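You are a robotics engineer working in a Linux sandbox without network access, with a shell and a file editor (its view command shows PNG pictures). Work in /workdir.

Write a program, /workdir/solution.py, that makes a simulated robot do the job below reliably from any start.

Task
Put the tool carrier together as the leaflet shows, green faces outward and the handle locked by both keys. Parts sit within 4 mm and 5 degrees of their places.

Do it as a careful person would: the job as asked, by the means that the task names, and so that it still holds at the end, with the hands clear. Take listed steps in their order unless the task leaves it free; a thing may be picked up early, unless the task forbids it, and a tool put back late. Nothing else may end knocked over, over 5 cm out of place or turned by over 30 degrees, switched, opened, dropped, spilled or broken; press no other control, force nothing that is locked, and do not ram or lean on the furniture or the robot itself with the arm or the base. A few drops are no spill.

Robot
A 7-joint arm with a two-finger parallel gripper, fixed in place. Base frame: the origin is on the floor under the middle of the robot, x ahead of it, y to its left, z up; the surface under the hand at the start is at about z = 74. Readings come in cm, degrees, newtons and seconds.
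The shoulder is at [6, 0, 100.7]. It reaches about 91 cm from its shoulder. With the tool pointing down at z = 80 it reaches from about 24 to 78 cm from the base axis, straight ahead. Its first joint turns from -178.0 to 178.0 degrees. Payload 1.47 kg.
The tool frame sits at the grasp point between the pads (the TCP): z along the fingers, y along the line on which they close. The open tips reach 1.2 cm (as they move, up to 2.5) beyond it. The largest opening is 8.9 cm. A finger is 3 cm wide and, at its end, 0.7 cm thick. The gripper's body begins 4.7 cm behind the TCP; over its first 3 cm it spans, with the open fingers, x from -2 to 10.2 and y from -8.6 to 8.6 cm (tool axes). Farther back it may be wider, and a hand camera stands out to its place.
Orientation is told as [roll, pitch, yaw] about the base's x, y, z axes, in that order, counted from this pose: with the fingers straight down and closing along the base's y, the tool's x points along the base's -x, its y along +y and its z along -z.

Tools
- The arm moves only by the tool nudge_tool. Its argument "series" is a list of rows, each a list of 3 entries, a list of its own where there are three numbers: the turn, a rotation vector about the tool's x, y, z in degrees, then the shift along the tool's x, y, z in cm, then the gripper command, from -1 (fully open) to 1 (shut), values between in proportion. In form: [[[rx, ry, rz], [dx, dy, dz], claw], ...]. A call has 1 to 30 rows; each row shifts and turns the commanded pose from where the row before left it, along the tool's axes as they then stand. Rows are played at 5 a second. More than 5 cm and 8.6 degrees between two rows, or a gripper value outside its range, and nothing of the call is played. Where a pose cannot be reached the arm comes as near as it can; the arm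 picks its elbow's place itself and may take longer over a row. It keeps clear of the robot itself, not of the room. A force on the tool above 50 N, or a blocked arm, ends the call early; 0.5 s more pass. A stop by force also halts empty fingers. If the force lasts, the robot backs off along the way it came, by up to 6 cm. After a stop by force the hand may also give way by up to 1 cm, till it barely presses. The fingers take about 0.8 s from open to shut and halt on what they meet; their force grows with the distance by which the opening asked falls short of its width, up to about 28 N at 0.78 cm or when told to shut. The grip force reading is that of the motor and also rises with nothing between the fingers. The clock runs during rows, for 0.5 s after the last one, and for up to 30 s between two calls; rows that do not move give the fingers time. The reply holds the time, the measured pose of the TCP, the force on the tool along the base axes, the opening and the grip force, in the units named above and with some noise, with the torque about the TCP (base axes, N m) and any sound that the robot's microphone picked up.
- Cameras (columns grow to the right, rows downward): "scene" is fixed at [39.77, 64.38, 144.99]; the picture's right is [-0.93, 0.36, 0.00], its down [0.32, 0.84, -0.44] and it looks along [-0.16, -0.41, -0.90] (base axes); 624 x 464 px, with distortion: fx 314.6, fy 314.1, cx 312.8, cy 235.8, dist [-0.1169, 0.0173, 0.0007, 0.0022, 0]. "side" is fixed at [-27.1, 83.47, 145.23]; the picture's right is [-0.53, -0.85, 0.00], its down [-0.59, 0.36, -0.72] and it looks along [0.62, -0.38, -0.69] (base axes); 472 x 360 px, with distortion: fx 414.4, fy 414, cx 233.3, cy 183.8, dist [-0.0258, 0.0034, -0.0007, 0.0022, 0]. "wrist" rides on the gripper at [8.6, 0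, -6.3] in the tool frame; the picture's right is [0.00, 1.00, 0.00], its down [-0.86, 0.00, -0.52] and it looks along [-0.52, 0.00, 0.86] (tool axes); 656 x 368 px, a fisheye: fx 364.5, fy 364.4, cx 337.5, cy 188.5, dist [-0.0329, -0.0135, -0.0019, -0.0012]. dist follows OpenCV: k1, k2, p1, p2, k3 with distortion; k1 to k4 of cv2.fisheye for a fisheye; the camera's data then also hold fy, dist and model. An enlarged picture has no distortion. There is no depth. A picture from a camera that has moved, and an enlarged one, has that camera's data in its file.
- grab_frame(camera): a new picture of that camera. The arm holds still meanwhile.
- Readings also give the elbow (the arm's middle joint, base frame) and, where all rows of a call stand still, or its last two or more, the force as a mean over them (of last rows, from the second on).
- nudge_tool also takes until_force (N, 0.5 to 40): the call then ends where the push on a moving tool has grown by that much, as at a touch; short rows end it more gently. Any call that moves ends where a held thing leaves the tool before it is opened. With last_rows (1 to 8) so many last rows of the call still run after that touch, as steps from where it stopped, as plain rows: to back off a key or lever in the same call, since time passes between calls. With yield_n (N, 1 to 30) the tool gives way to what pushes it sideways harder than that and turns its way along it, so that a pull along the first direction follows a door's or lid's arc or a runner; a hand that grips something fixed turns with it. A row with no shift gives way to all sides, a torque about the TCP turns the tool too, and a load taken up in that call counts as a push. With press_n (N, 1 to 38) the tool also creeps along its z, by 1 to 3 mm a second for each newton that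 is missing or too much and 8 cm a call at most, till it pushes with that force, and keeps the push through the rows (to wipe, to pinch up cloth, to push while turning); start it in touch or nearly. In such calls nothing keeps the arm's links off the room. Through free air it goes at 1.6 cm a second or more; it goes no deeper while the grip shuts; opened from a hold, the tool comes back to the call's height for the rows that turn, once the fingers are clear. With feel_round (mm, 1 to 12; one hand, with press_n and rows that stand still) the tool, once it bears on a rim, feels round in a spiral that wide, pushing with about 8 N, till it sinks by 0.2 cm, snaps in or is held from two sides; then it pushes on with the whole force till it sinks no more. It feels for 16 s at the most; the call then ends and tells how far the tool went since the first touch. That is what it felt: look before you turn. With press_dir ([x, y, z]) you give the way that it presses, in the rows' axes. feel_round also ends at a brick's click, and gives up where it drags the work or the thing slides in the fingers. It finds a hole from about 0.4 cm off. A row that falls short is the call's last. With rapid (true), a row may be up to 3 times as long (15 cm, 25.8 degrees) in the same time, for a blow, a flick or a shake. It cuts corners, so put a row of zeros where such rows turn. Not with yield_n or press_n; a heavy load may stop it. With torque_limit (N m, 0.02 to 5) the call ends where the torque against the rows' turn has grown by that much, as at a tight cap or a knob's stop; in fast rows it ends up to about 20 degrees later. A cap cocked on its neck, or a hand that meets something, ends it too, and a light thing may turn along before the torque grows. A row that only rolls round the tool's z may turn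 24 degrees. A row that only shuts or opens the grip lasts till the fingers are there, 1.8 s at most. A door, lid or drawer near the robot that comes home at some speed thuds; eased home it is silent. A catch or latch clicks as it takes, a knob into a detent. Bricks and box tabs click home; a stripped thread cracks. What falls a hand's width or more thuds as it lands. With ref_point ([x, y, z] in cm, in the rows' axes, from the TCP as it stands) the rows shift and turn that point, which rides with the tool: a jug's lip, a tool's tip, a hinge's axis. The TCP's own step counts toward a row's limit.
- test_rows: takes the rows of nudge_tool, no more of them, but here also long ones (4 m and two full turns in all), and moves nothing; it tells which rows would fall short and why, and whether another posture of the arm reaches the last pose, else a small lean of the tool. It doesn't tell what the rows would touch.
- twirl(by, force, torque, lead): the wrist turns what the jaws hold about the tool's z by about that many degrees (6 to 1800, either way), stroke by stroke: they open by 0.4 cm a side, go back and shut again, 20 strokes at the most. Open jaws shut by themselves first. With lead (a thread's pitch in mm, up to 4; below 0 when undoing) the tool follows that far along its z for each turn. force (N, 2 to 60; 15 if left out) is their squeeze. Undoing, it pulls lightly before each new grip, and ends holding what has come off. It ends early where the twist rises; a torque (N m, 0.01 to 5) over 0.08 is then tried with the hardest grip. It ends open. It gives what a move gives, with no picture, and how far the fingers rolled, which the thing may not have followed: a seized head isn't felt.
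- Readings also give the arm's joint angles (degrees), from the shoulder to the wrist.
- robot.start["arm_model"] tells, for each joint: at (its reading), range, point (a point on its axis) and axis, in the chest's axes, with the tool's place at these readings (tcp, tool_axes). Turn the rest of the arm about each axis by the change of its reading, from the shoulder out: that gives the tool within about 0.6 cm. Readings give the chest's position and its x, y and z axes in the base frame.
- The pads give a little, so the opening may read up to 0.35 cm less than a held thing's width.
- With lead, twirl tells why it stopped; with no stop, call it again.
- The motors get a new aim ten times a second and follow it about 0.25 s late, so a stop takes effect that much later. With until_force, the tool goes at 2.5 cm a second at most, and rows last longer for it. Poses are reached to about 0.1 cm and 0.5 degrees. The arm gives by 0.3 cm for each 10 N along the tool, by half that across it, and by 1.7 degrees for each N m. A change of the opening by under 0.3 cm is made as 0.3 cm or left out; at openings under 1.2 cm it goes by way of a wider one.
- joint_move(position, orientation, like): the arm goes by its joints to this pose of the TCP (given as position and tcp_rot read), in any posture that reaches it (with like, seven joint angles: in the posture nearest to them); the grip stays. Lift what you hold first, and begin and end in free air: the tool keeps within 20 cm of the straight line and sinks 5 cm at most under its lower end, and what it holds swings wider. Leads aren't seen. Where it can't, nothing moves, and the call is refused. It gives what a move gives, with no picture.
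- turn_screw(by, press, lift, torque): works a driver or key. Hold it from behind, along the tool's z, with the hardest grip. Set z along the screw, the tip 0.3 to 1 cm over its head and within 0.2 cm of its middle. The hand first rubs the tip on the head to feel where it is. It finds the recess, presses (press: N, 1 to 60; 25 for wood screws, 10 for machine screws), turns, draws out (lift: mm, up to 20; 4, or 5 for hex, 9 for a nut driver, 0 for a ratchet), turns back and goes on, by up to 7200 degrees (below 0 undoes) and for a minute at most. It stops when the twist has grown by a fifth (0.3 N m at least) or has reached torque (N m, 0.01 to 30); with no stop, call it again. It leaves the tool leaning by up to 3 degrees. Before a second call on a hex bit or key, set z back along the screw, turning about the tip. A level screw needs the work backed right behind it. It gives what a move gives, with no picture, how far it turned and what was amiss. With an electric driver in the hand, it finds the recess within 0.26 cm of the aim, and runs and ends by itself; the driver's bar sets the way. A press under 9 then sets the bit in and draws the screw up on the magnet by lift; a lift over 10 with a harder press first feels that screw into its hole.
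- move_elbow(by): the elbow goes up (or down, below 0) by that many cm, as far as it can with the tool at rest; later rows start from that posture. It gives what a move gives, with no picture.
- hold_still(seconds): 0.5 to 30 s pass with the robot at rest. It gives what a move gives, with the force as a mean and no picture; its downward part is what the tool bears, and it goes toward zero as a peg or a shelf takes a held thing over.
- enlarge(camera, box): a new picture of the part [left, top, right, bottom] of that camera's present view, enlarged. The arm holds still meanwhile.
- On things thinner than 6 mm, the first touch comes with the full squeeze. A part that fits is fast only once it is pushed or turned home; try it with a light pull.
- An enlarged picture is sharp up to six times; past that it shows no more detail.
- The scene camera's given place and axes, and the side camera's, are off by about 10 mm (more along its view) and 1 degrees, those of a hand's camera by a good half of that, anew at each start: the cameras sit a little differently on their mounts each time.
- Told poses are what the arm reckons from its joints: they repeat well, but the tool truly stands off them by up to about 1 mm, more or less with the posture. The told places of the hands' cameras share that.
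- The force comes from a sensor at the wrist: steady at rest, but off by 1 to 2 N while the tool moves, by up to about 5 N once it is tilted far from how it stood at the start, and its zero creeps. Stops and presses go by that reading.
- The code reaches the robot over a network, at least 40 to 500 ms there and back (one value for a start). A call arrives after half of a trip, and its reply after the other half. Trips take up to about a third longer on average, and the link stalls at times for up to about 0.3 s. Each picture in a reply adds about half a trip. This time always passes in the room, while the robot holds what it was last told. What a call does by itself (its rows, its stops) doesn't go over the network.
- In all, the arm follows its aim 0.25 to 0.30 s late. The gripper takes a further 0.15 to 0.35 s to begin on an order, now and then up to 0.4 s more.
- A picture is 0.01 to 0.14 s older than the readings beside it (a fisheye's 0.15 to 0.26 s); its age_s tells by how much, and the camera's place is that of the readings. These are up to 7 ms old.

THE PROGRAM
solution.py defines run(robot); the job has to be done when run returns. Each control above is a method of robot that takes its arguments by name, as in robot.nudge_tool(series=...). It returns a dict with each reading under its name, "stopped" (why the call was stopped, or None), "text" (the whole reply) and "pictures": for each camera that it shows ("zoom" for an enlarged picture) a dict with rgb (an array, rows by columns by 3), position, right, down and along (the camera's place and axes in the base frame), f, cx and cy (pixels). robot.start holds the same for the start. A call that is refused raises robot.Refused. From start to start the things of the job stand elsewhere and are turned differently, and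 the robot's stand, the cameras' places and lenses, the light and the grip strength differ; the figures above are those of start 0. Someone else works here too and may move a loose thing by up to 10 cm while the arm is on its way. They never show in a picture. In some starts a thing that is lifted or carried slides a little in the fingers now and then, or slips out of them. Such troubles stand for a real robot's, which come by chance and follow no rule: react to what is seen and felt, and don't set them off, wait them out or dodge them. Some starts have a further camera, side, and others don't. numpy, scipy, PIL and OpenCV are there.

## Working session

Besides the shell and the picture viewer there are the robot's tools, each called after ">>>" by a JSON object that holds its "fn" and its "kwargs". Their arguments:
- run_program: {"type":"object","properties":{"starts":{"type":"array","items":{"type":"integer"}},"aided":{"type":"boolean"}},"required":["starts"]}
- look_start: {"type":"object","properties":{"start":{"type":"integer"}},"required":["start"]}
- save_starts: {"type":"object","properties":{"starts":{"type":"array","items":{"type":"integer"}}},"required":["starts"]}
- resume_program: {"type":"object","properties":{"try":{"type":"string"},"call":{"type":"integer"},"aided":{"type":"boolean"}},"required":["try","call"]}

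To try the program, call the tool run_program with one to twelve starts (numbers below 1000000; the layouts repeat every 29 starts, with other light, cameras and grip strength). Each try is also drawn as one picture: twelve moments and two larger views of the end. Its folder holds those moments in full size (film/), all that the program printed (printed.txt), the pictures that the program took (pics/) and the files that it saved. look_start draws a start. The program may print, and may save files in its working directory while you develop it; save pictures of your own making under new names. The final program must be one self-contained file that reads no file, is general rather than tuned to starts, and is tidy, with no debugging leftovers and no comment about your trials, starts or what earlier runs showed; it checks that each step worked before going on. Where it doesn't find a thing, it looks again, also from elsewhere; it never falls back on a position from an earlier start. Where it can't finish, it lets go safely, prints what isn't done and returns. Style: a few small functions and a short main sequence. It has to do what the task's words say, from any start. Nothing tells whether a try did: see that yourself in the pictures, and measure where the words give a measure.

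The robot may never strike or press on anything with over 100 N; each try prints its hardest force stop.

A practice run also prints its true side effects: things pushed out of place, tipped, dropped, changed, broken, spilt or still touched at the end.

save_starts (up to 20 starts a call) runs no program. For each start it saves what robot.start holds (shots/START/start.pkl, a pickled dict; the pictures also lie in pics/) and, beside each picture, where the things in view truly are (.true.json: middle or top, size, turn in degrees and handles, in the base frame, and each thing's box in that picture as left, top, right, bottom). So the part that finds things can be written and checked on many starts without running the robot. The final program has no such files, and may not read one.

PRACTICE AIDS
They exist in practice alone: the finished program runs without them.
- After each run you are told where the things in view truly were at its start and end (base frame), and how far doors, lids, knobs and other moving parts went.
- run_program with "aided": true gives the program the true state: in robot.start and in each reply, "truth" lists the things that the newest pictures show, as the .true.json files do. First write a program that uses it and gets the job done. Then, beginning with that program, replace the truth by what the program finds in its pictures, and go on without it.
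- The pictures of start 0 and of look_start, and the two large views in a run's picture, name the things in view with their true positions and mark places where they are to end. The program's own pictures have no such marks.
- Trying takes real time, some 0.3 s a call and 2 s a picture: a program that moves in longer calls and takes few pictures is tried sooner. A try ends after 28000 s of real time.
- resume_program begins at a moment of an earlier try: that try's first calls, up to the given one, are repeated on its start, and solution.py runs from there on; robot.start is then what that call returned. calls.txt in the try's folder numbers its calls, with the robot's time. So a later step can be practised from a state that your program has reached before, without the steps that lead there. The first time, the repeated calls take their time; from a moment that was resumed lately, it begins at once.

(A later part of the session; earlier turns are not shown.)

>>> {"fn": "run_program", "kwargs": {"starts": [2], "aided": true}}

```text
start 2: the program ran to its end; ended at 3 s after 7 calls; force stops 0; side effects: none; picture: runs/003_start2/film.png
truly, at the start (base frame, cm): carrier end middle [52.5, 21.4, 81.5], turned -120.0 degrees; carrier end middle [46.6, -13.6, 81.5], turned -169.0 degrees; floor slat middle [34.5, -9.8, 74.7], turned 37.0 degrees; floor slat middle [50.0, 6.2, 74.7], turned 86.0 degrees; floor slat middle [43.6, -25.1, 74.7], turned 7.0 degrees; carrier side middle [41.2, 30.9, 77.2], turned -9.0 degrees; carrier divider middle [34.0, 10.3, 76.4], turned 5.0 degrees; handle key middle [34.8, 1.6, 77.3], turned 5.0 degrees; carrier side middle [46.4, 39.2, 77.2], turned -164.0 degrees; carrier divider middle [38.7, 10.8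, 76.4], turned 5.0 degrees; handle key middle [39.6, 2.0, 77.3], turned 5.0 degrees; bit holder middle [61.5, 7.4, 74.8], turned 78.0 degrees; handle bar middle [42.6, 46.1, 75.1], turned 177.0 degrees; slotted stand middle [36.6, 8.2, 74.9], turned -85.0 degrees; carrier leaflet middle [77.4, 17.2, 87.3], turned -86.0 degrees
truly, at the end (base frame, cm): carrier end middle [52.5, 21.4, 81.5], turned -120.0 degrees; carrier end middle [46.6, -13.6, 81.5], turned -169.0 degrees; floor slat middle [34.5, -9.8, 74.7], turned 37.0 degrees; floor slat middle [50.0, 6.2, 74.7], turned 86.0 degrees; floor slat middle [43.6, -25.1, 74.7], turned 7.0 degrees; carrier side middle [41.2, 30.9, 77.2], turned -9.0 degrees; carrier divider middle [34.0, 10.3, 76.4], turned 5.0 degrees; handle key middle [34.8, 1.6, 77.3], turned 5.0 degrees; carrier side middle [46.4, 39.2, 77.2], turned -164.0 degrees; carrier divider middle [38.7, 10.8, 76.4], turned 5.0 degrees; handle key middle [39.6, 2.0, 77.3], turned 5.0 degrees; bit holder middle [61.5, 7.4, 74.8], turned 78.0 degrees; handle bar middle [42.6, 46.1, 75.1], turned 177.0 degrees; carrier leaflet middle [77.4, 17.2, 87.3], turned -86.0 degrees; slotted stand middle [36.6, 8.2, 74.9], turned -85.0 degrees
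time: 2.0
position: [50.05, 17.07, 111.92]
tcp_rot: [-0.1, -25.0, 0.3]
ft_force: [0.4, 0.1, 0.1]
torque: [-0.01, 0.06, 0.0]
opening: 8.87
grasp_force: 0.1
joint angles: [49.8, -20.0, -20.1, 118.6, -21.9, 59.6, -143.0]
elbow: [3.9, -5.31, 129.9]
chest position: [0.01, -0.02, 100.69]
chest axes: [[1.0, 0.0, 0.0], [0.0, 1.0, 0.0], [0.0, 0.0, 1.0]]
taken
{'position': array([ 39.54,  17.05, 114.04]), 'right': array([-0.0044,  1.    , -0.0027]), 'down': array([0.5562, 0.0047, 0.8311]), 'along': array([ 0.8311,  0.0021, -0.5562]), 'f': 404.3, 'cx': 322.4, 'cy': 428.7, 'age_s': 0.255, 'rgb': (656, 656, 3)}
{'position': array([ 39.53,  17.07, 114.03]), 'right': array([-0.0044,  1.    , -0.0029]), 'down': array([0.556 , 0.0049, 0.8312]), 'along': array([ 0.8312,  0.002 , -0.556 ]), 'f': 814.4, 'cx': 649.6, 'cy': 681.3, 'age_s': 0.239, 'rgb': (656, 656, 3)}
{'position': array([ 39.53,  17.06, 114.03]), 'right': array([-0.0044,  1.    , -0.003 ]), 'down': array([0.5562, 0.0049, 0.8311]), 'along': array([ 0.8311,  0.002 , -0.5562]), 'f': 802.4, 'cx': -5.9, 'cy': 678.8, 'age_s': 0.256, 'rgb': (656, 656, 3)}
{'position': array([ 39.53,  17.06, 114.03]), 'right': array([-0.0044,  1.    , -0.003 ]), 'down': array([0.5562, 0.0049, 0.831 ]), 'along': array([ 0.831 ,  0.002 , -0.5562]), 'f': 918.3, 'cx': 649.3, 'cy': 376.6, 'age_s': 0.23, 'rgb': (656, 656, 3)}
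{'position': array([ 39.54,  17.06, 114.02]), 'right': array([-0.0044,  1.    , -0.003 ]), 'down': array([0.5563, 0.0049, 0.831 ]), 'along': array([ 0.831 ,  0.0019, -0.5563]), 'f': 907.5, 'cx': -6.2, 'cy': 376.5, 'age_s': 0.237, 'rgb': (656, 656, 3)}
```

```bash
cd /workdir; ls -R runs | head -50; cat runs/003_start2/calls.txt
```

```text
runs:
003_start2

runs/003_start2:
calls.txt
film
film.png
pics
printed.txt
solution.py

runs/003_start2/film:
00_0s.png
01_0s.png
02_0s.png
03_0s.png
04_0s.png
05_0s.png
06_3s.png
07_3s.png
08_3s.png
09_3s.png
10_3s.png
11_3s.png

runs/003_start2/pics:
000_scene.json
000_scene.png
000_side.json
000_side.png
000_wrist.json
000_wrist.png
002_wrist.json
002_wrist.png
003_zoom.json
003_zoom.png
004_zoom.json
004_zoom.png
005_zoom.json
005_zoom.png
006_zoom.json
006_zoom.png
007_zoom.json
007_zoom.png
1 2.0 s joint_move
2 2.1 s grab_frame
3 2.3 s enlarge
4 2.4 s enlarge
5 2.6 s enlarge
6 2.7 s enlarge
7 2.8 s enlarge
```

View /workdir/runs/003_start2/pics/003_zoom.png

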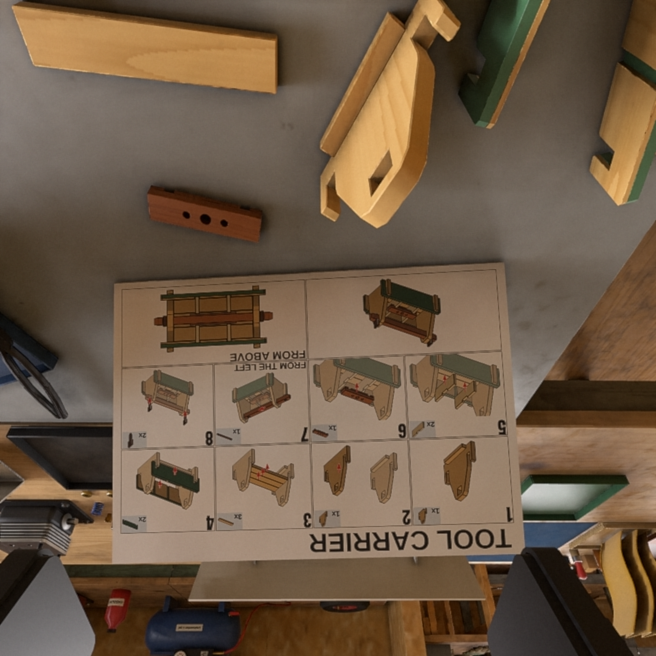

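View /workdir/runs/003_start2/film.png

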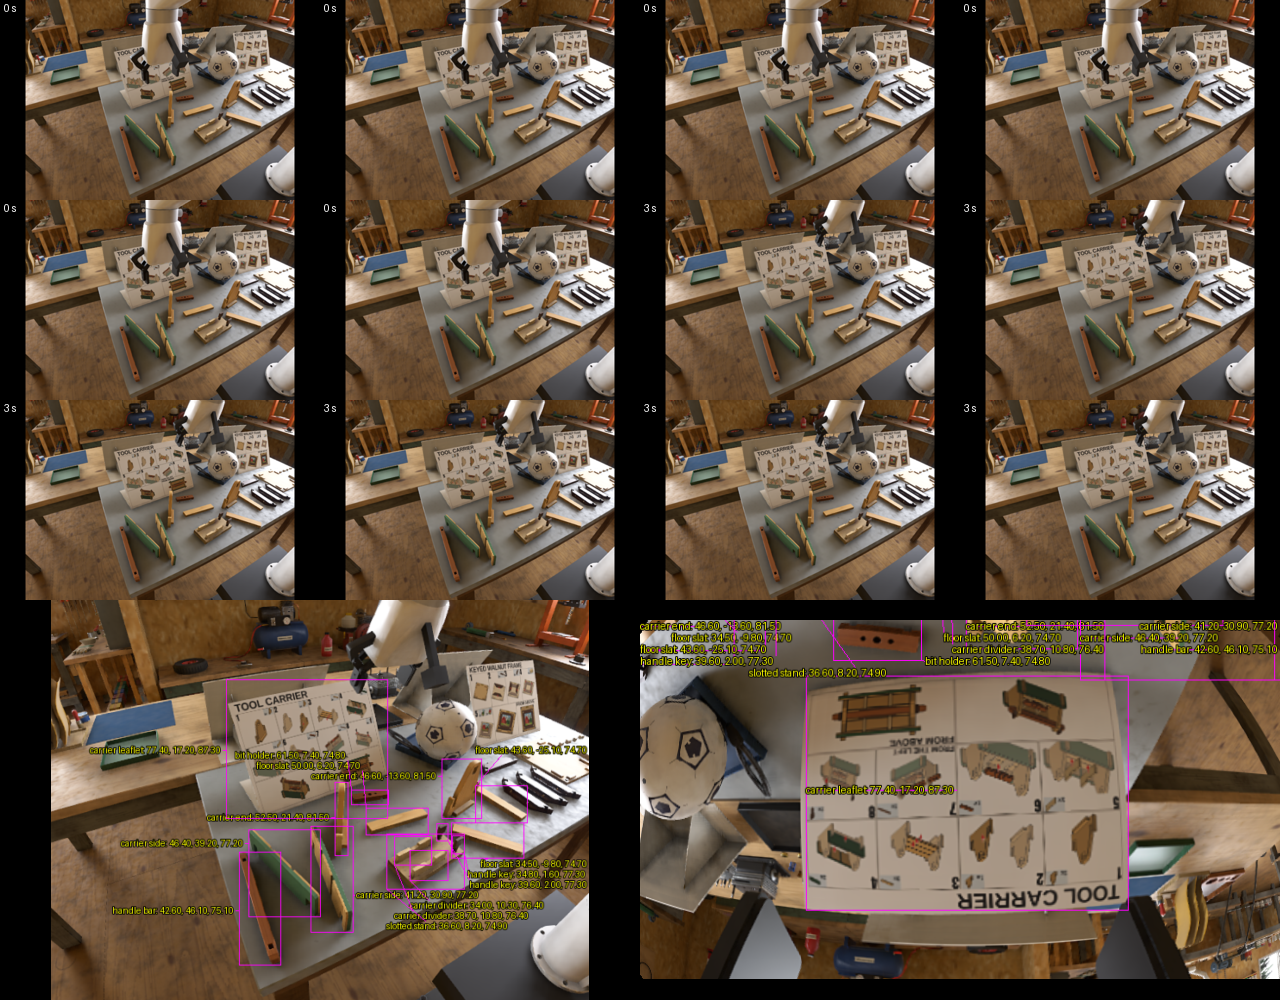

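```bash
cd /workdir; cat > solution.py <<'EOF'
import numpy as np, cv2
def run(robot):
    r=robot.joint_move(position=[50,17,112],orientation=[0,-25,0])
    ims=[]
    cs=[(455,235),(375,237),(292,240),(212,240),(452,160),(375,165),(295,170),(218,172),(395,92),(255,92)]
    for i,(x,y) in enumerate(cs):
        h=48 if i<9 else 62
        r=robot.enlarge(camera='wrist',box=[x-h,y-h,x+h,y+h])
        p=r['pictures']['zoom']
        ims.append(p['rgb'][::-1,::-1,::-1])
    for k in range(0,10,4):
        s=ims[k:k+4]
        while len(s)<4: s.append(s[0]*0)
        cv2.imwrite(f'leaf{k//4}.png',np.vstack([np.hstack(s[:2]),np.hstack(s[2:])]))
EOF
```

```text
(no output)
```

>>> {"fn": "run_program", "kwargs": {"starts": [2], "aided": true}}

```text
start 2: the program ran to its end; ended at 4 s after 11 calls; force stops 0; side effects: none; picture: runs/004_start2/film.png
truly, at the start (base frame, cm): carrier end middle [52.5, 21.4, 81.5], turned -120.0 degrees; carrier end middle [46.6, -13.6, 81.5], turned -169.0 degrees; floor slat middle [34.5, -9.8, 74.7], turned 37.0 degrees; floor slat middle [50.0, 6.2, 74.7], turned 86.0 degrees; floor slat middle [43.6, -25.1, 74.7], turned 7.0 degrees; carrier side middle [41.2, 30.9, 77.2], turned -9.0 degrees; carrier divider middle [34.0, 10.3, 76.4], turned 5.0 degrees; handle key middle [34.8, 1.6, 77.3], turned 5.0 degrees; carrier side middle [46.4, 39.2, 77.2], turned -164.0 degrees; carrier divider middle [38.7, 10.8, 76.4], turned 5.0 degrees; handle key middle [39.6, 2.0, 77.3], turned 5.0 degrees; bit holder middle [61.5, 7.4, 74.8], turned 78.0 degrees; handle bar middle [42.6, 46.1, 75.1], turned 177.0 degrees; slotted stand middle [36.6, 8.2, 74.9], turned -85.0 degrees; carrier leaflet middle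 [77.4, 17.2, 87.3], turned -86.0 degrees
truly, at the end (base frame, cm): carrier end middle [52.5, 21.4, 81.5], turned -120.0 degrees; carrier end middle [46.6, -13.6, 81.5], turned -169.0 degrees; floor slat middle [34.5, -9.8, 74.7], turned 37.0 degrees; floor slat middle [50.0, 6.2, 74.7], turned 86.0 degrees; floor slat middle [43.6, -25.1, 74.7], turned 7.0 degrees; carrier side middle [41.2, 30.9, 77.2], turned -9.0 degrees; carrier divider middle [34.0, 10.3, 76.4], turned 5.0 degrees; handle key middle [34.8, 1.6, 77.3], turned 5.0 degrees; carrier side middle [46.4, 39.2, 77.2], turned -164.0 degrees; carrier divider middle [38.7, 10.8, 76.4], turned 5.0 degrees; handle key middle [39.6, 2.0, 77.3], turned 5.0 degrees; bit holder middle [61.5, 7.4, 74.8], turned 78.0 degrees; handle bar middle [42.6, 46.1, 75.1], turned 177.0 degrees; carrier leaflet middle [77.4, 17.2, 87.3], turned -86.0 degrees; slotted stand middle [36.6, 8.2, 74.9], turned -85.0 degrees
```

View /workdir/runs/004_start2/leaf0.png

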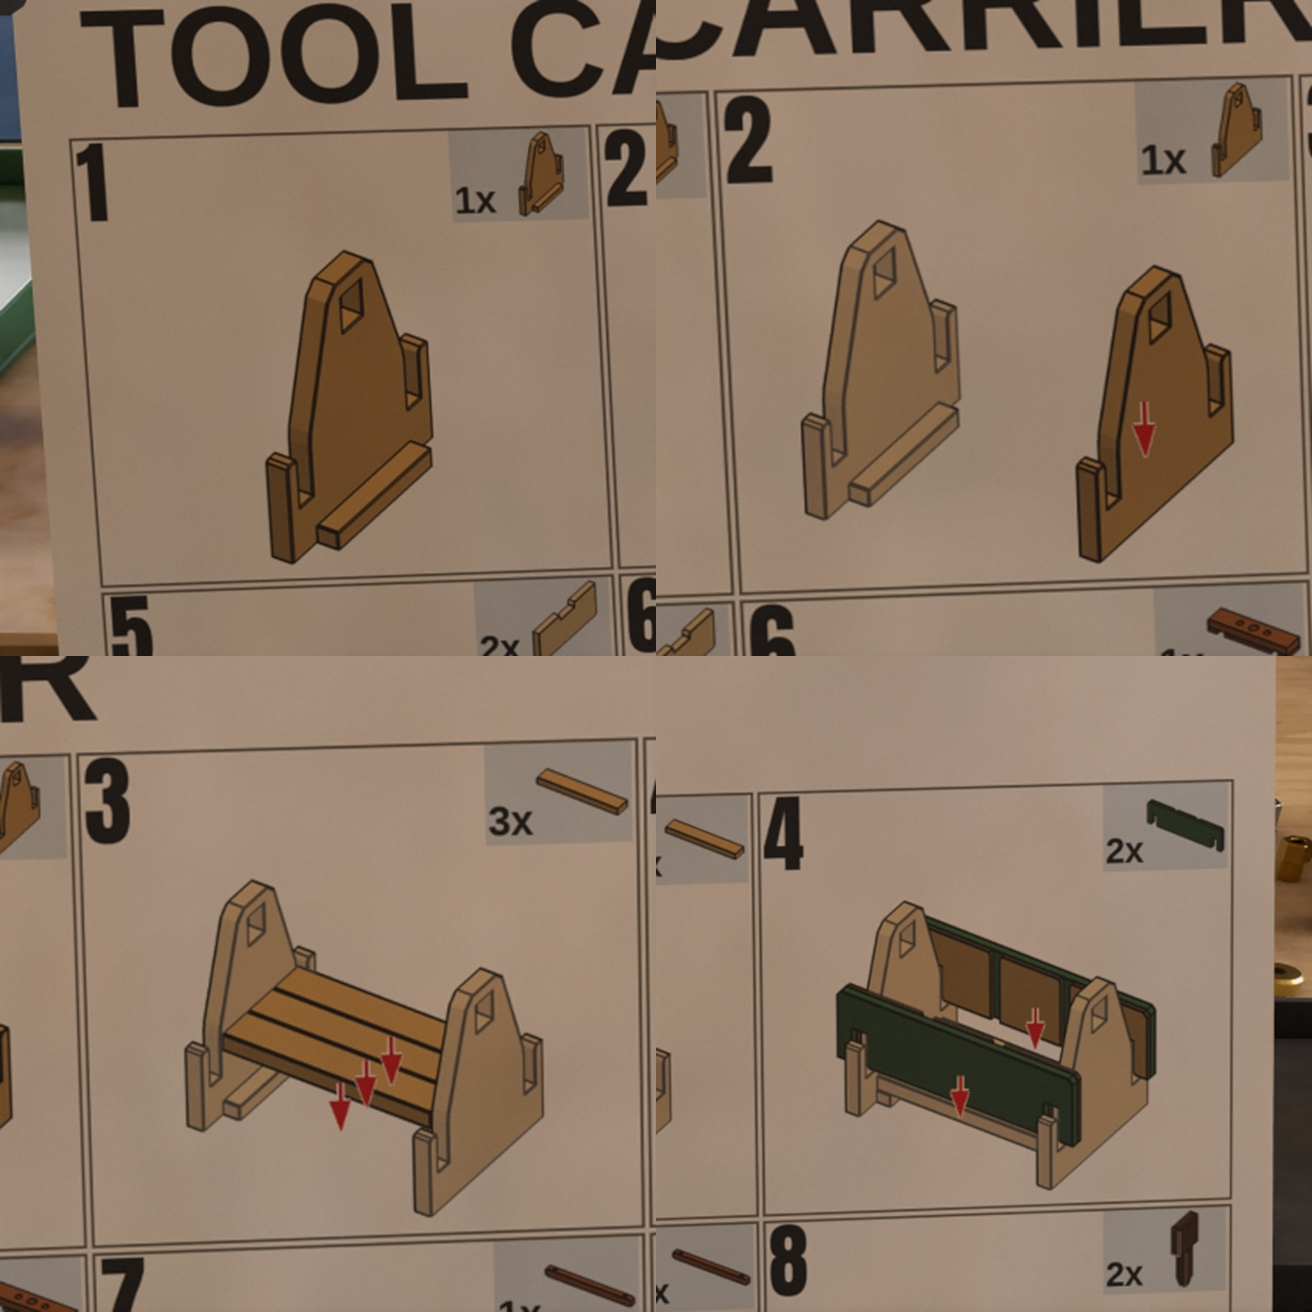

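View /workdir/runs/004_start2/leaf1.png

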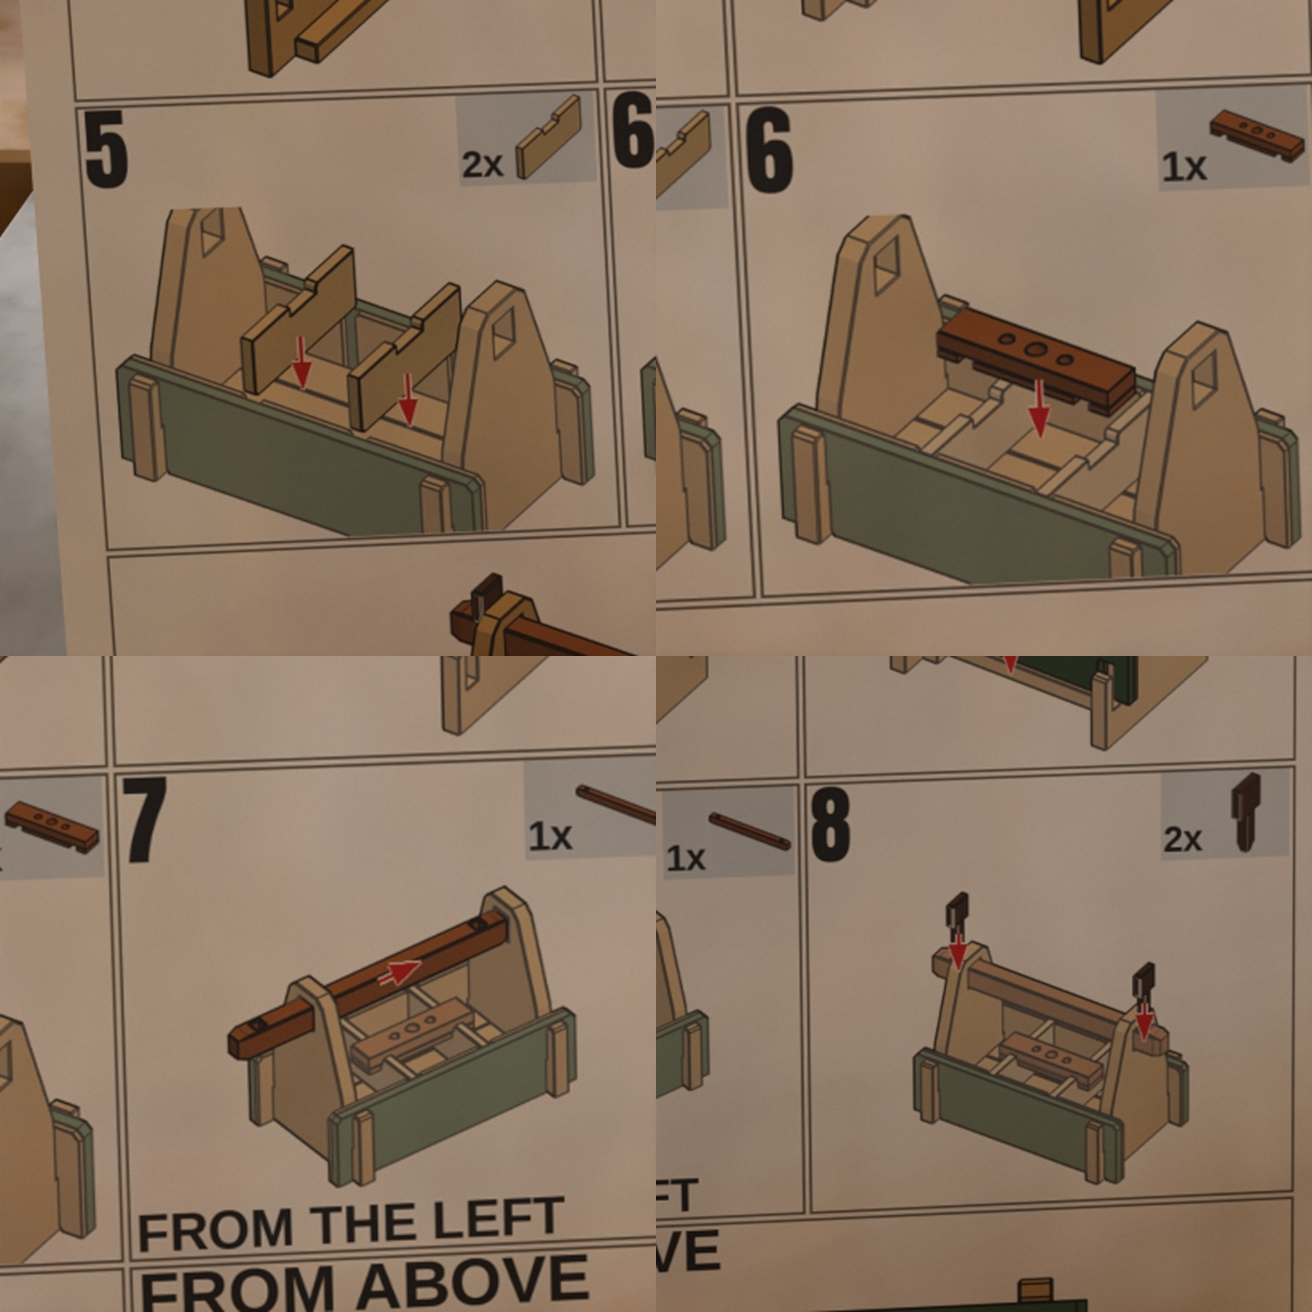

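View /workdir/runs/004_start2/leaf2.png

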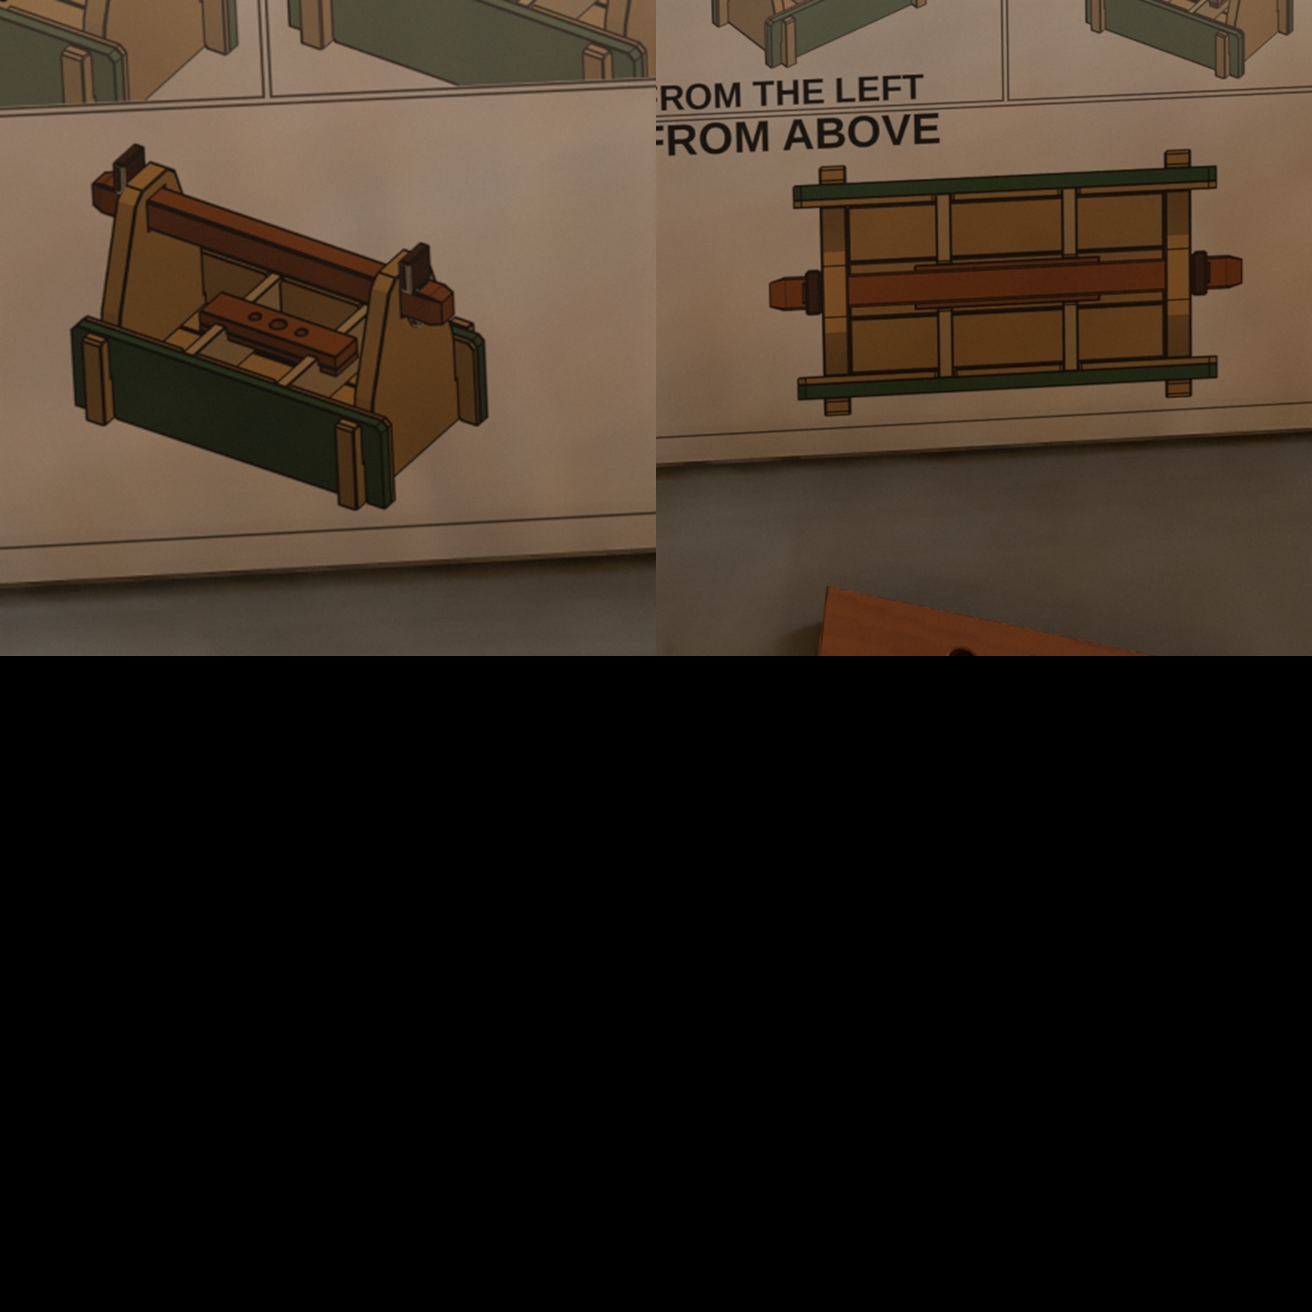

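```bash
cd /workdir; cat > tmp/lay.py <<'EOF'
import json, pickle, numpy as np, cv2
def things(i):
    out={}
    for c in ['scene','wrist','side']:
        t=json.load(open(f'/workdir/shots/{i}/pics/000_{c}.true.json'))
        for th in t['things']:
            out[(th['name'],tuple(th['centre']))]=th
    return list(out.values())
def proj(p,P):
    d=P-p['position']; x=d@p['right']; y=d@p['down']; z=d@p['along']
    z=np.maximum(z,1e-3); a=x/z; b=y/z; r2=a*a+b*b
    k=p.get('dist')
    if p.get('model')=='fisheye':
        r=np.sqrt(r2)+1e-9; t=np.arctan(r); s=t*(1+k[0]*t**2+k[1]*t**4+k[2]*t**6+k[3]*t**8)/r; a=a*s;b=b*s
    elif k is not None:
        s=1+k[0]*r2+k[1]*r2**2; a,b=a*s+2*k[2]*a*b+k[3]*(r2+2*a*a), b*s+k[2]*(r2+2*b*b)+2*k[3]*a*b
    return np.stack([p['f']*a+p['cx'],p.get('fy',p['f'])*b+p['cy']],-1)
if __name__=='__main__':
  ims=[]
  for i in range(29):
    s=pickle.load(open(f'shots/{i}/start.pkl','rb'))
    S=3.5
    xs=np.arange(100,-40,-1/S); ys=np.arange(100,-60,-1/S)
    X,Y=np.meshgrid(xs,ys,indexing='ij'); P=np.stack([X,Y,X*0+74],-1)
    p=s['pictures']['scene']; uv=proj(p,P).astype(np.float32)
    im=cv2.remap(p['rgb'][:,:,::-1].copy(),uv[...,0],uv[...,1],cv2.INTER_LINEAR)
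    f=lambda q:(int((100-q[1])*S),int((100-q[0])*S))
    for th in things(i):
        a=np.radians(th['yaw']); u=np.array([np.cos(a),np.sin(a)]); v=np.array([-u[1],u[0]]); c=np.array(th['centre'][:2]); sx,sy=th['size'][:2]
        pts=[f(c+u*sx/2*m+v*sy/2*n) for m,n in((1,1),(1,-1),(-1,-1),(-1,1))]
        cv2.polylines(im,[np.array(pts)],True,(255,0,255),1)
        if 'end' in th['name']: cv2.line(im,f(c),f(c+u*5),(0,0,255),2)
    cv2.circle(im,f((6,0)),int(72*S),(0,255,255),1);cv2.circle(im,f((0,0)),4,(0,255,255),-1);cv2.circle(im,f((0,0)),int(24*S),(0,255,255),1)
    cv2.putText(im,str(i),(5,25),0,1,(0,0,255),2)
    ims.append(im)
  ims+= [ims[0]*0]*7
  for k in range(3):
    cv2.imwrite(f'tmp/lay{k}.png',np.vstack([np.hstack(ims[k*12+r*4:k*12+r*4+4]) for r in range(3)]))
EOF
python3 tmp/lay.py
```

```text
(no output)
```

View /workdir/tmp/lay0.png

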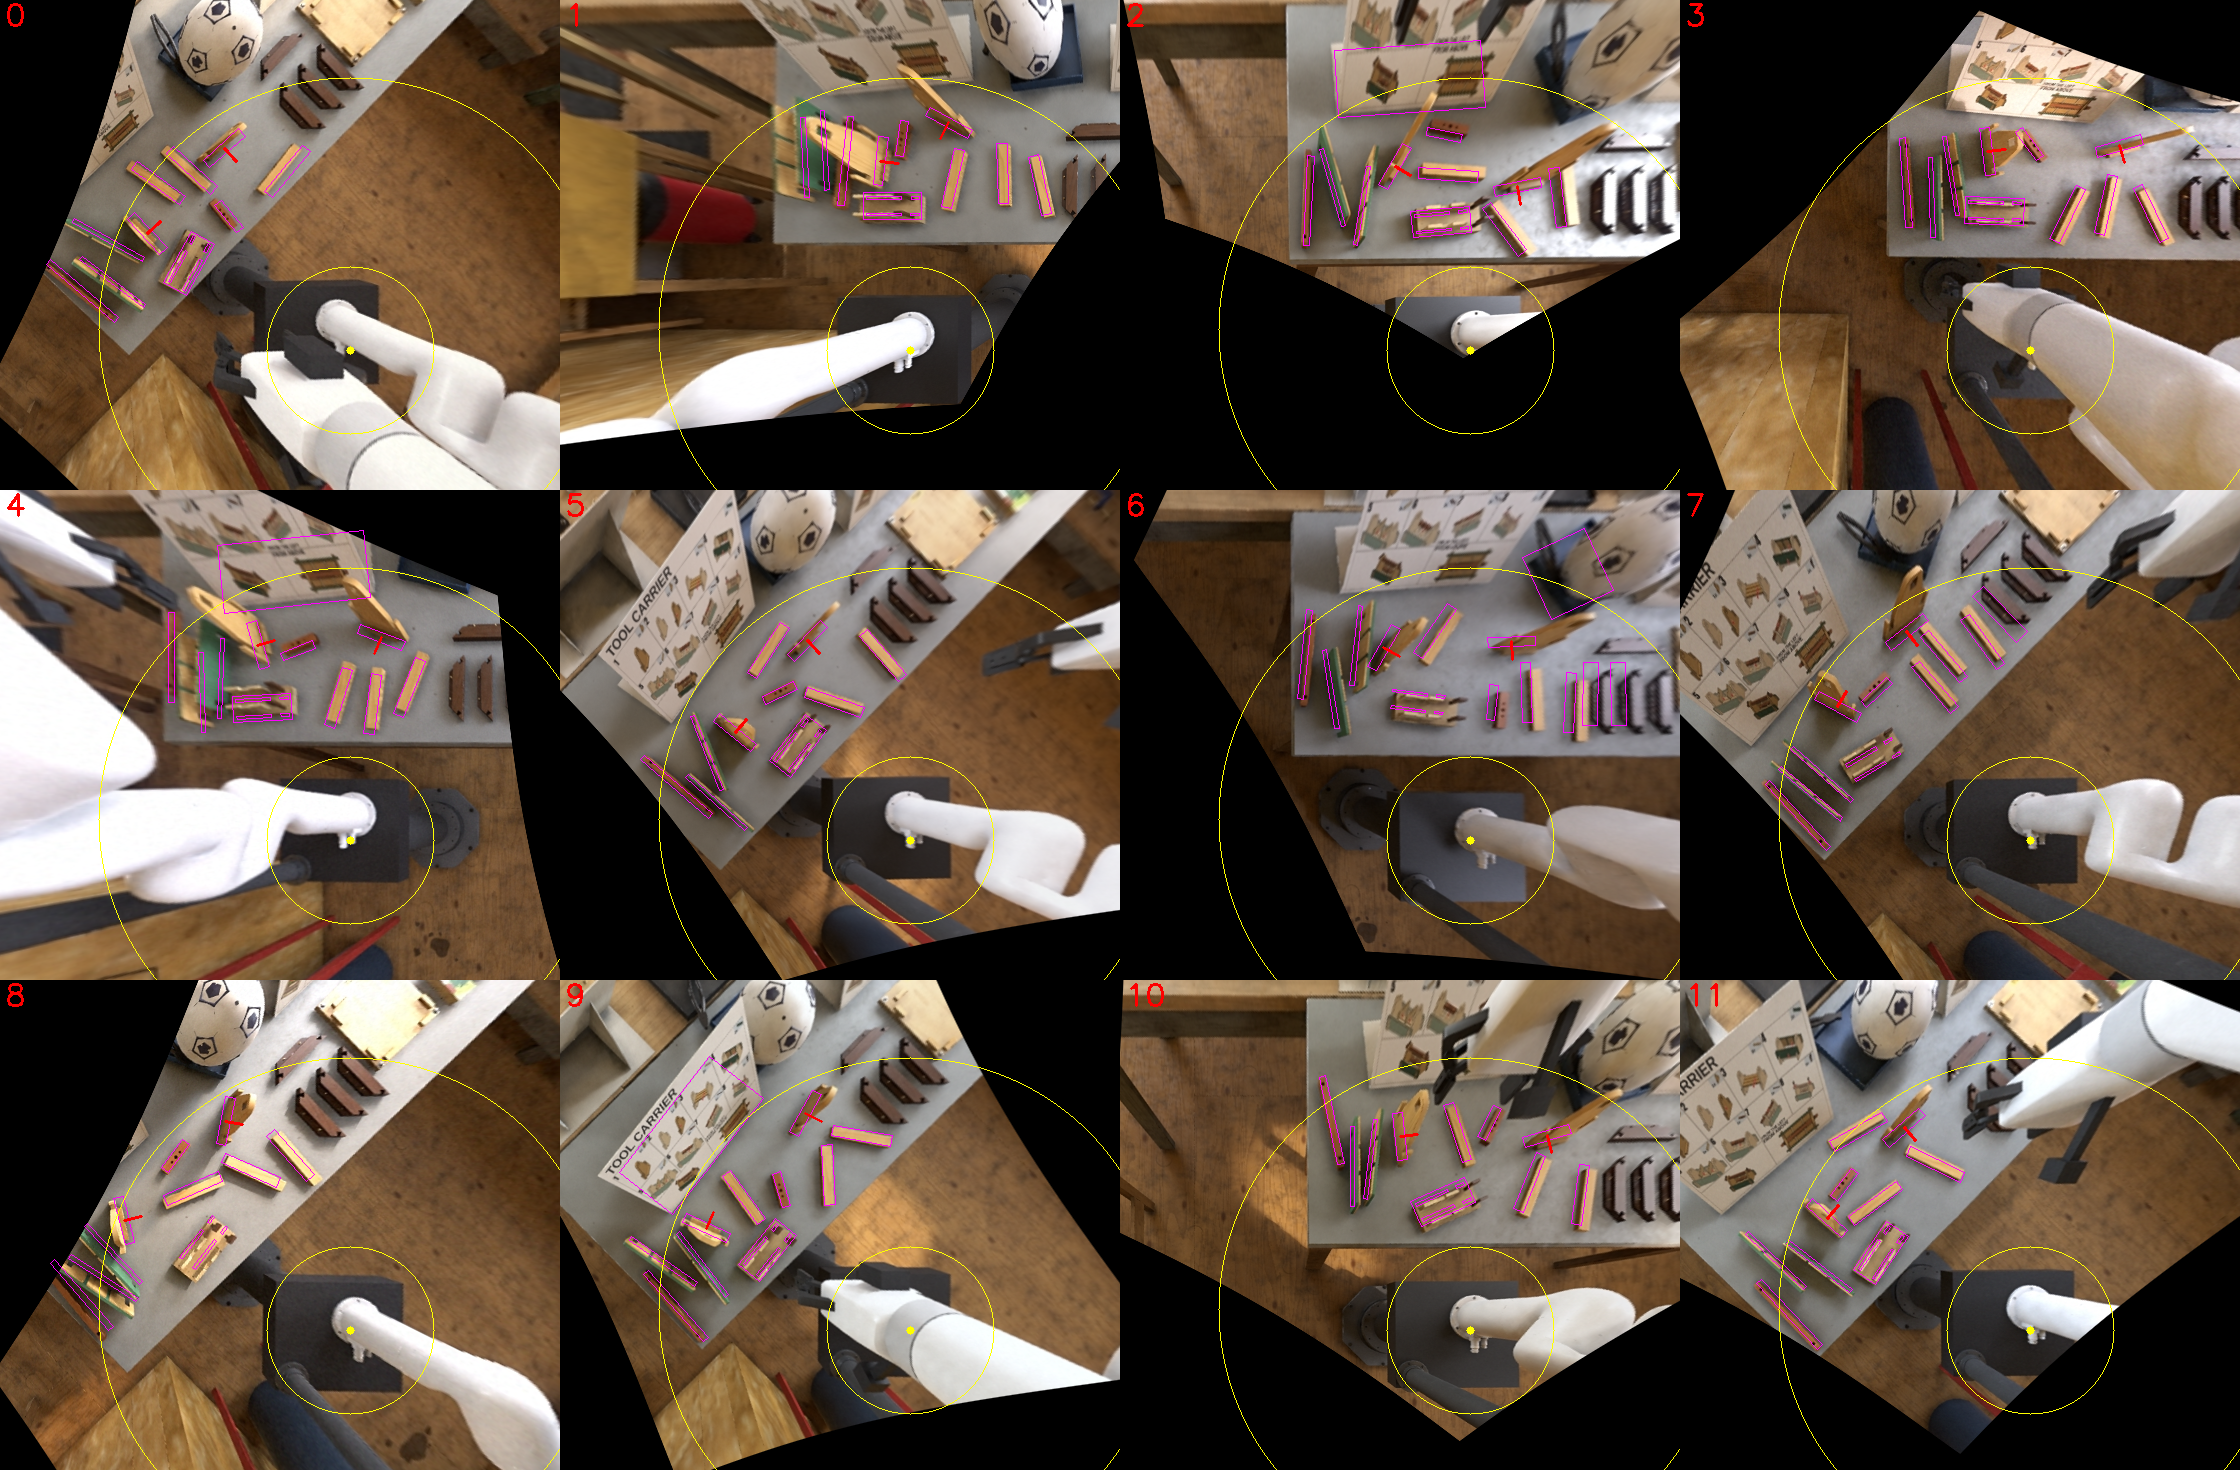

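View /workdir/tmp/lay1.png

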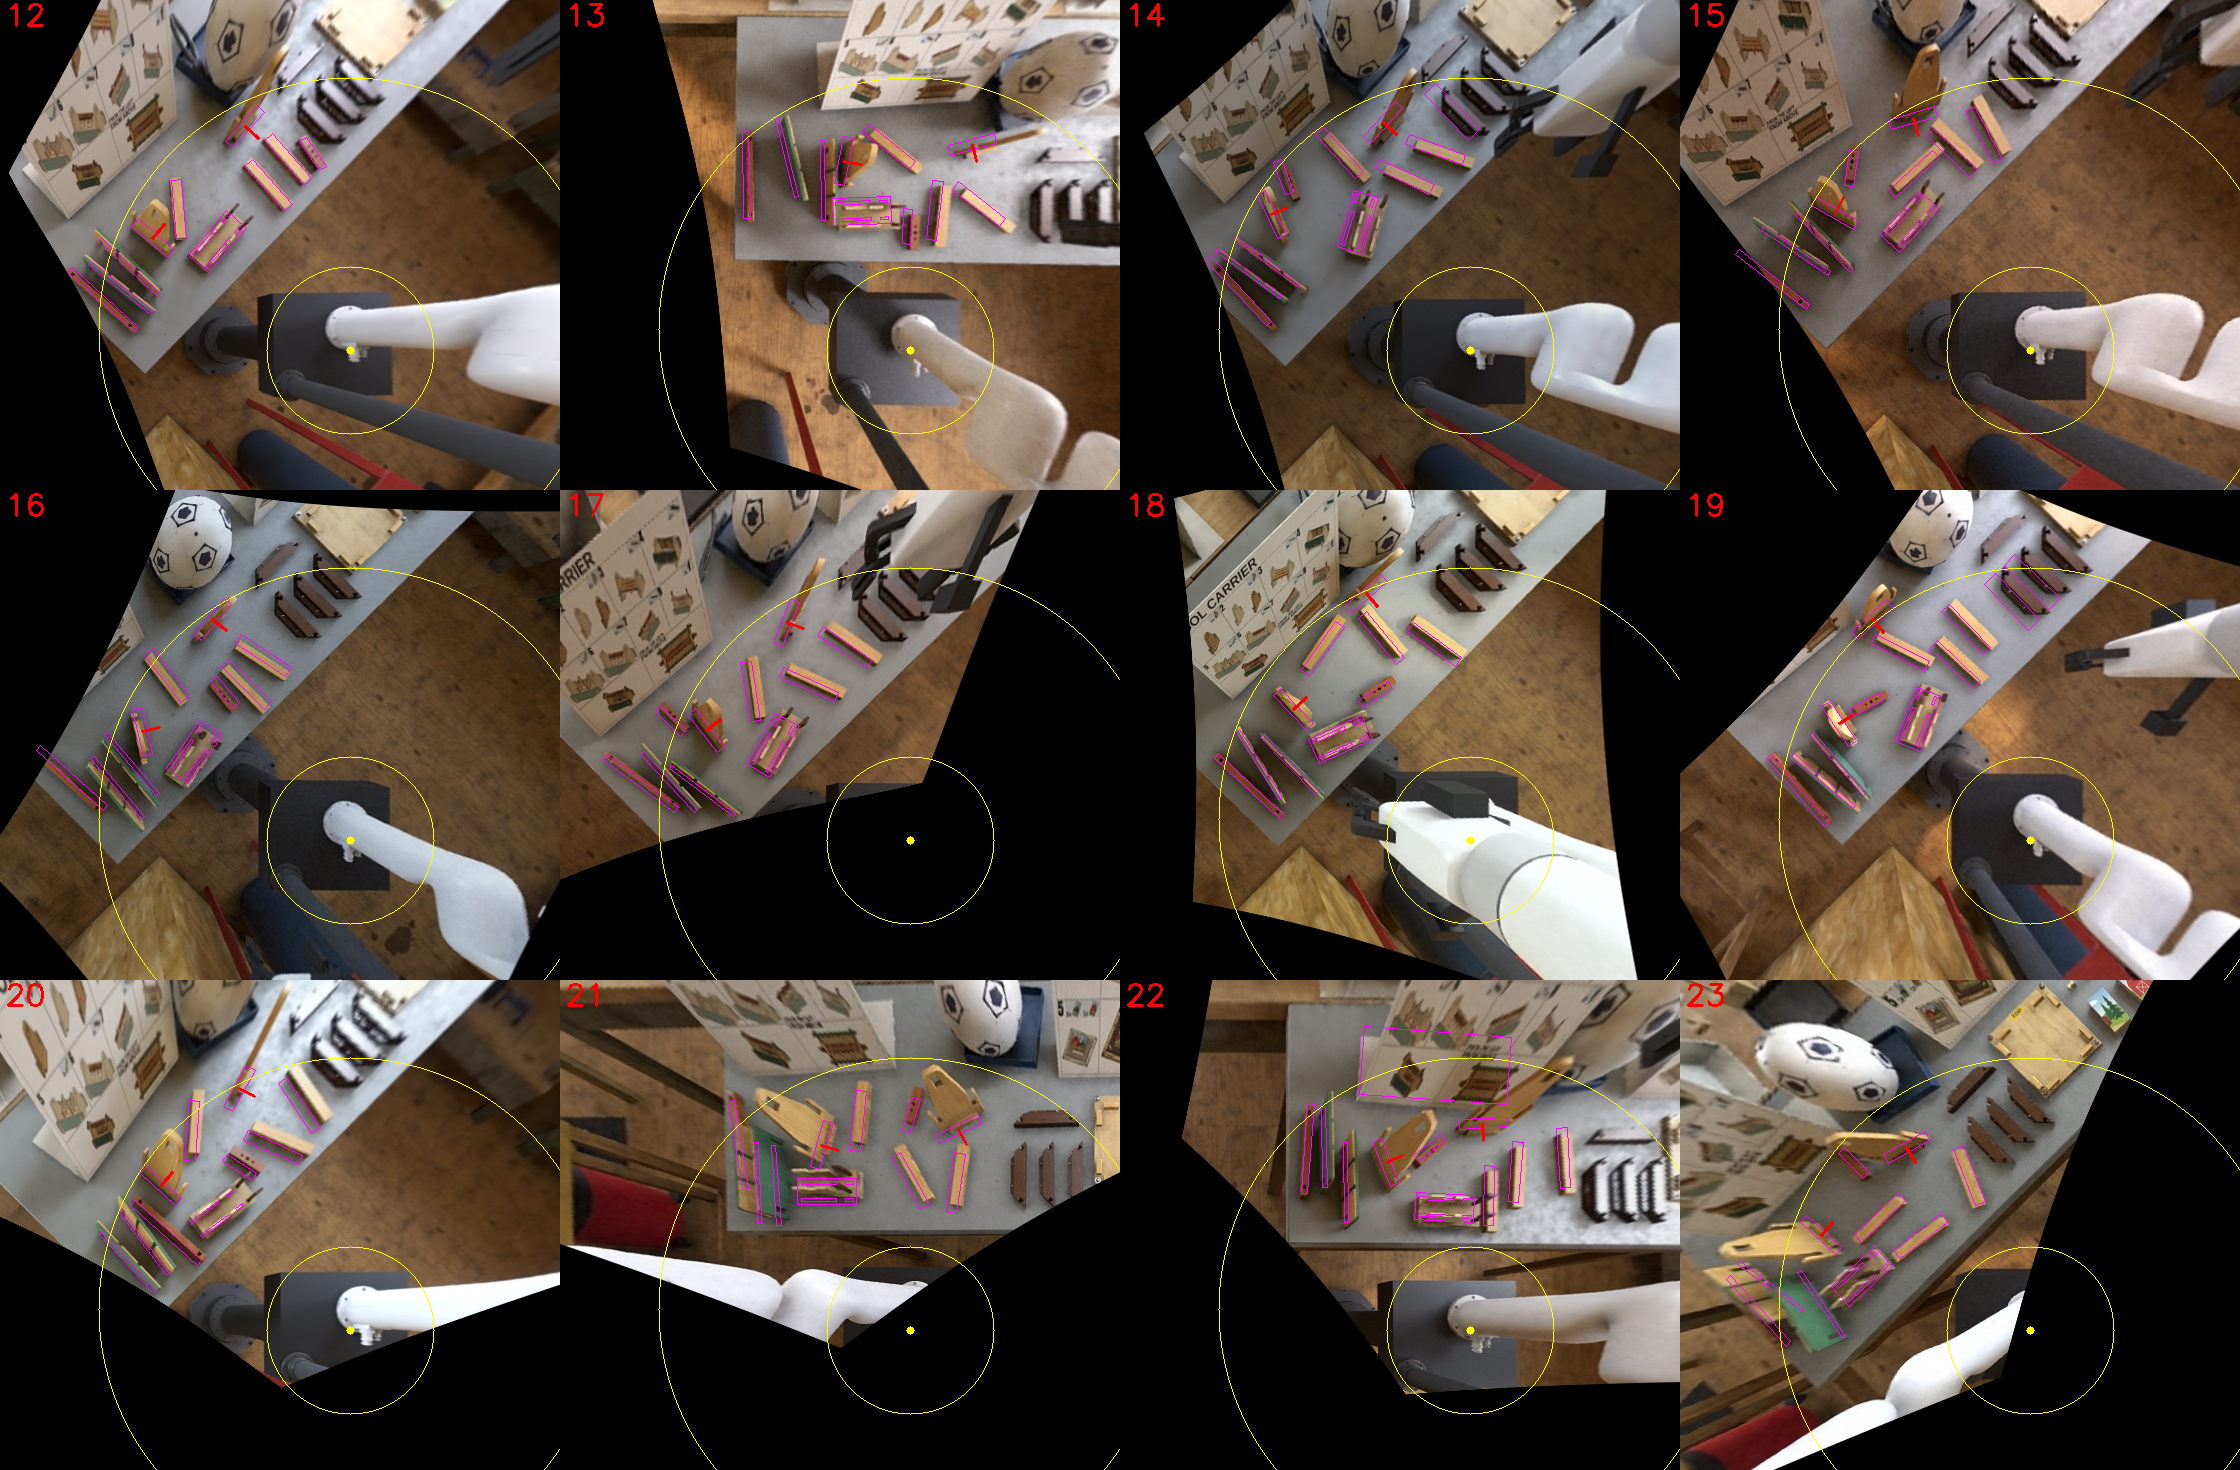

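```bash
cd /workdir; cat > solution.py <<'EOF'
import numpy as np, cv2, time, pickle
from scipy.spatial.transform import Rotation as Rot
R0=np.array([[-1,0,0],[0,1,0],[0,0,-1.]])
def rot_of(r): return Rot.from_euler('xyz',r,degrees=True).as_matrix()@R0
def show(r,tag):
    print(tag,r['time'],r['position'],r['tcp_rot'],r['ft_force'],r['opening'],r['grasp_force'],r['stopped'],list(r.get('pictures',{})), round(time.time()-T0,1))
def run(robot):
    global T0
    T0=time.time()
    print([a for a in dir(robot) if not a.startswith('_')])
    r=robot.joint_move(position=[45,5,105],orientation=[0,0,0]); show(r,'jm')
    r=robot.hold_still(seconds=1); show(r,'hold')
    r=robot.nudge_tool(series=[[[0,0,0],[0,0,0],-1]]); show(r,'zero'); print(r['text'], r.keys())
    for k in range(3):
        r=robot.nudge_tool(series=[[[0,0,0],[0,0,0],-1]]); show(r,'zero')
    for k in range(3):
        r=robot.nudge_tool(series=[[[0,0,0],[0.05,0,0],-1]]); show(r,'small')
    r=robot.nudge_tool(series=[[[0,0,0],[0,4,0],-1]]*3); show(r,'y12')
    r=robot.hold_still(seconds=1); show(r,'hold')
    r=robot.nudge_tool(series=[[[0,0,0],[0,-4,0],-1]]*3); show(r,'y-12')
    r=robot.hold_still(seconds=1); show(r,'hold')
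    r=robot.nudge_tool(series=[[[0,0,20],[0,0,0],-1]]*4); show(r,'rz80')
    r=robot.hold_still(seconds=1); show(r,'hold')
    r=robot.nudge_tool(series=[[[0,0,-8],[1,0,0],-1]]*10); show(r,'rz-80')
    r=robot.hold_still(seconds=1); show(r,'hold')
    for c in (-0.5,0,0.25,0.5,0.7,0.8,1):
        r=robot.nudge_tool(series=[[[0,0,0],[0,0,0],c]]); show(r,'claw%g'%c)
        q=robot.grab_frame(camera='wrist')
    r=robot.test_rows(series=[[[0,0,0],[-50,0,20],-1]]); print(r)
    r=robot.test_rows(series=[[[0,0,0],[-5,0,2],-1]]); print(r)
EOF
```

```text
(no output)
```

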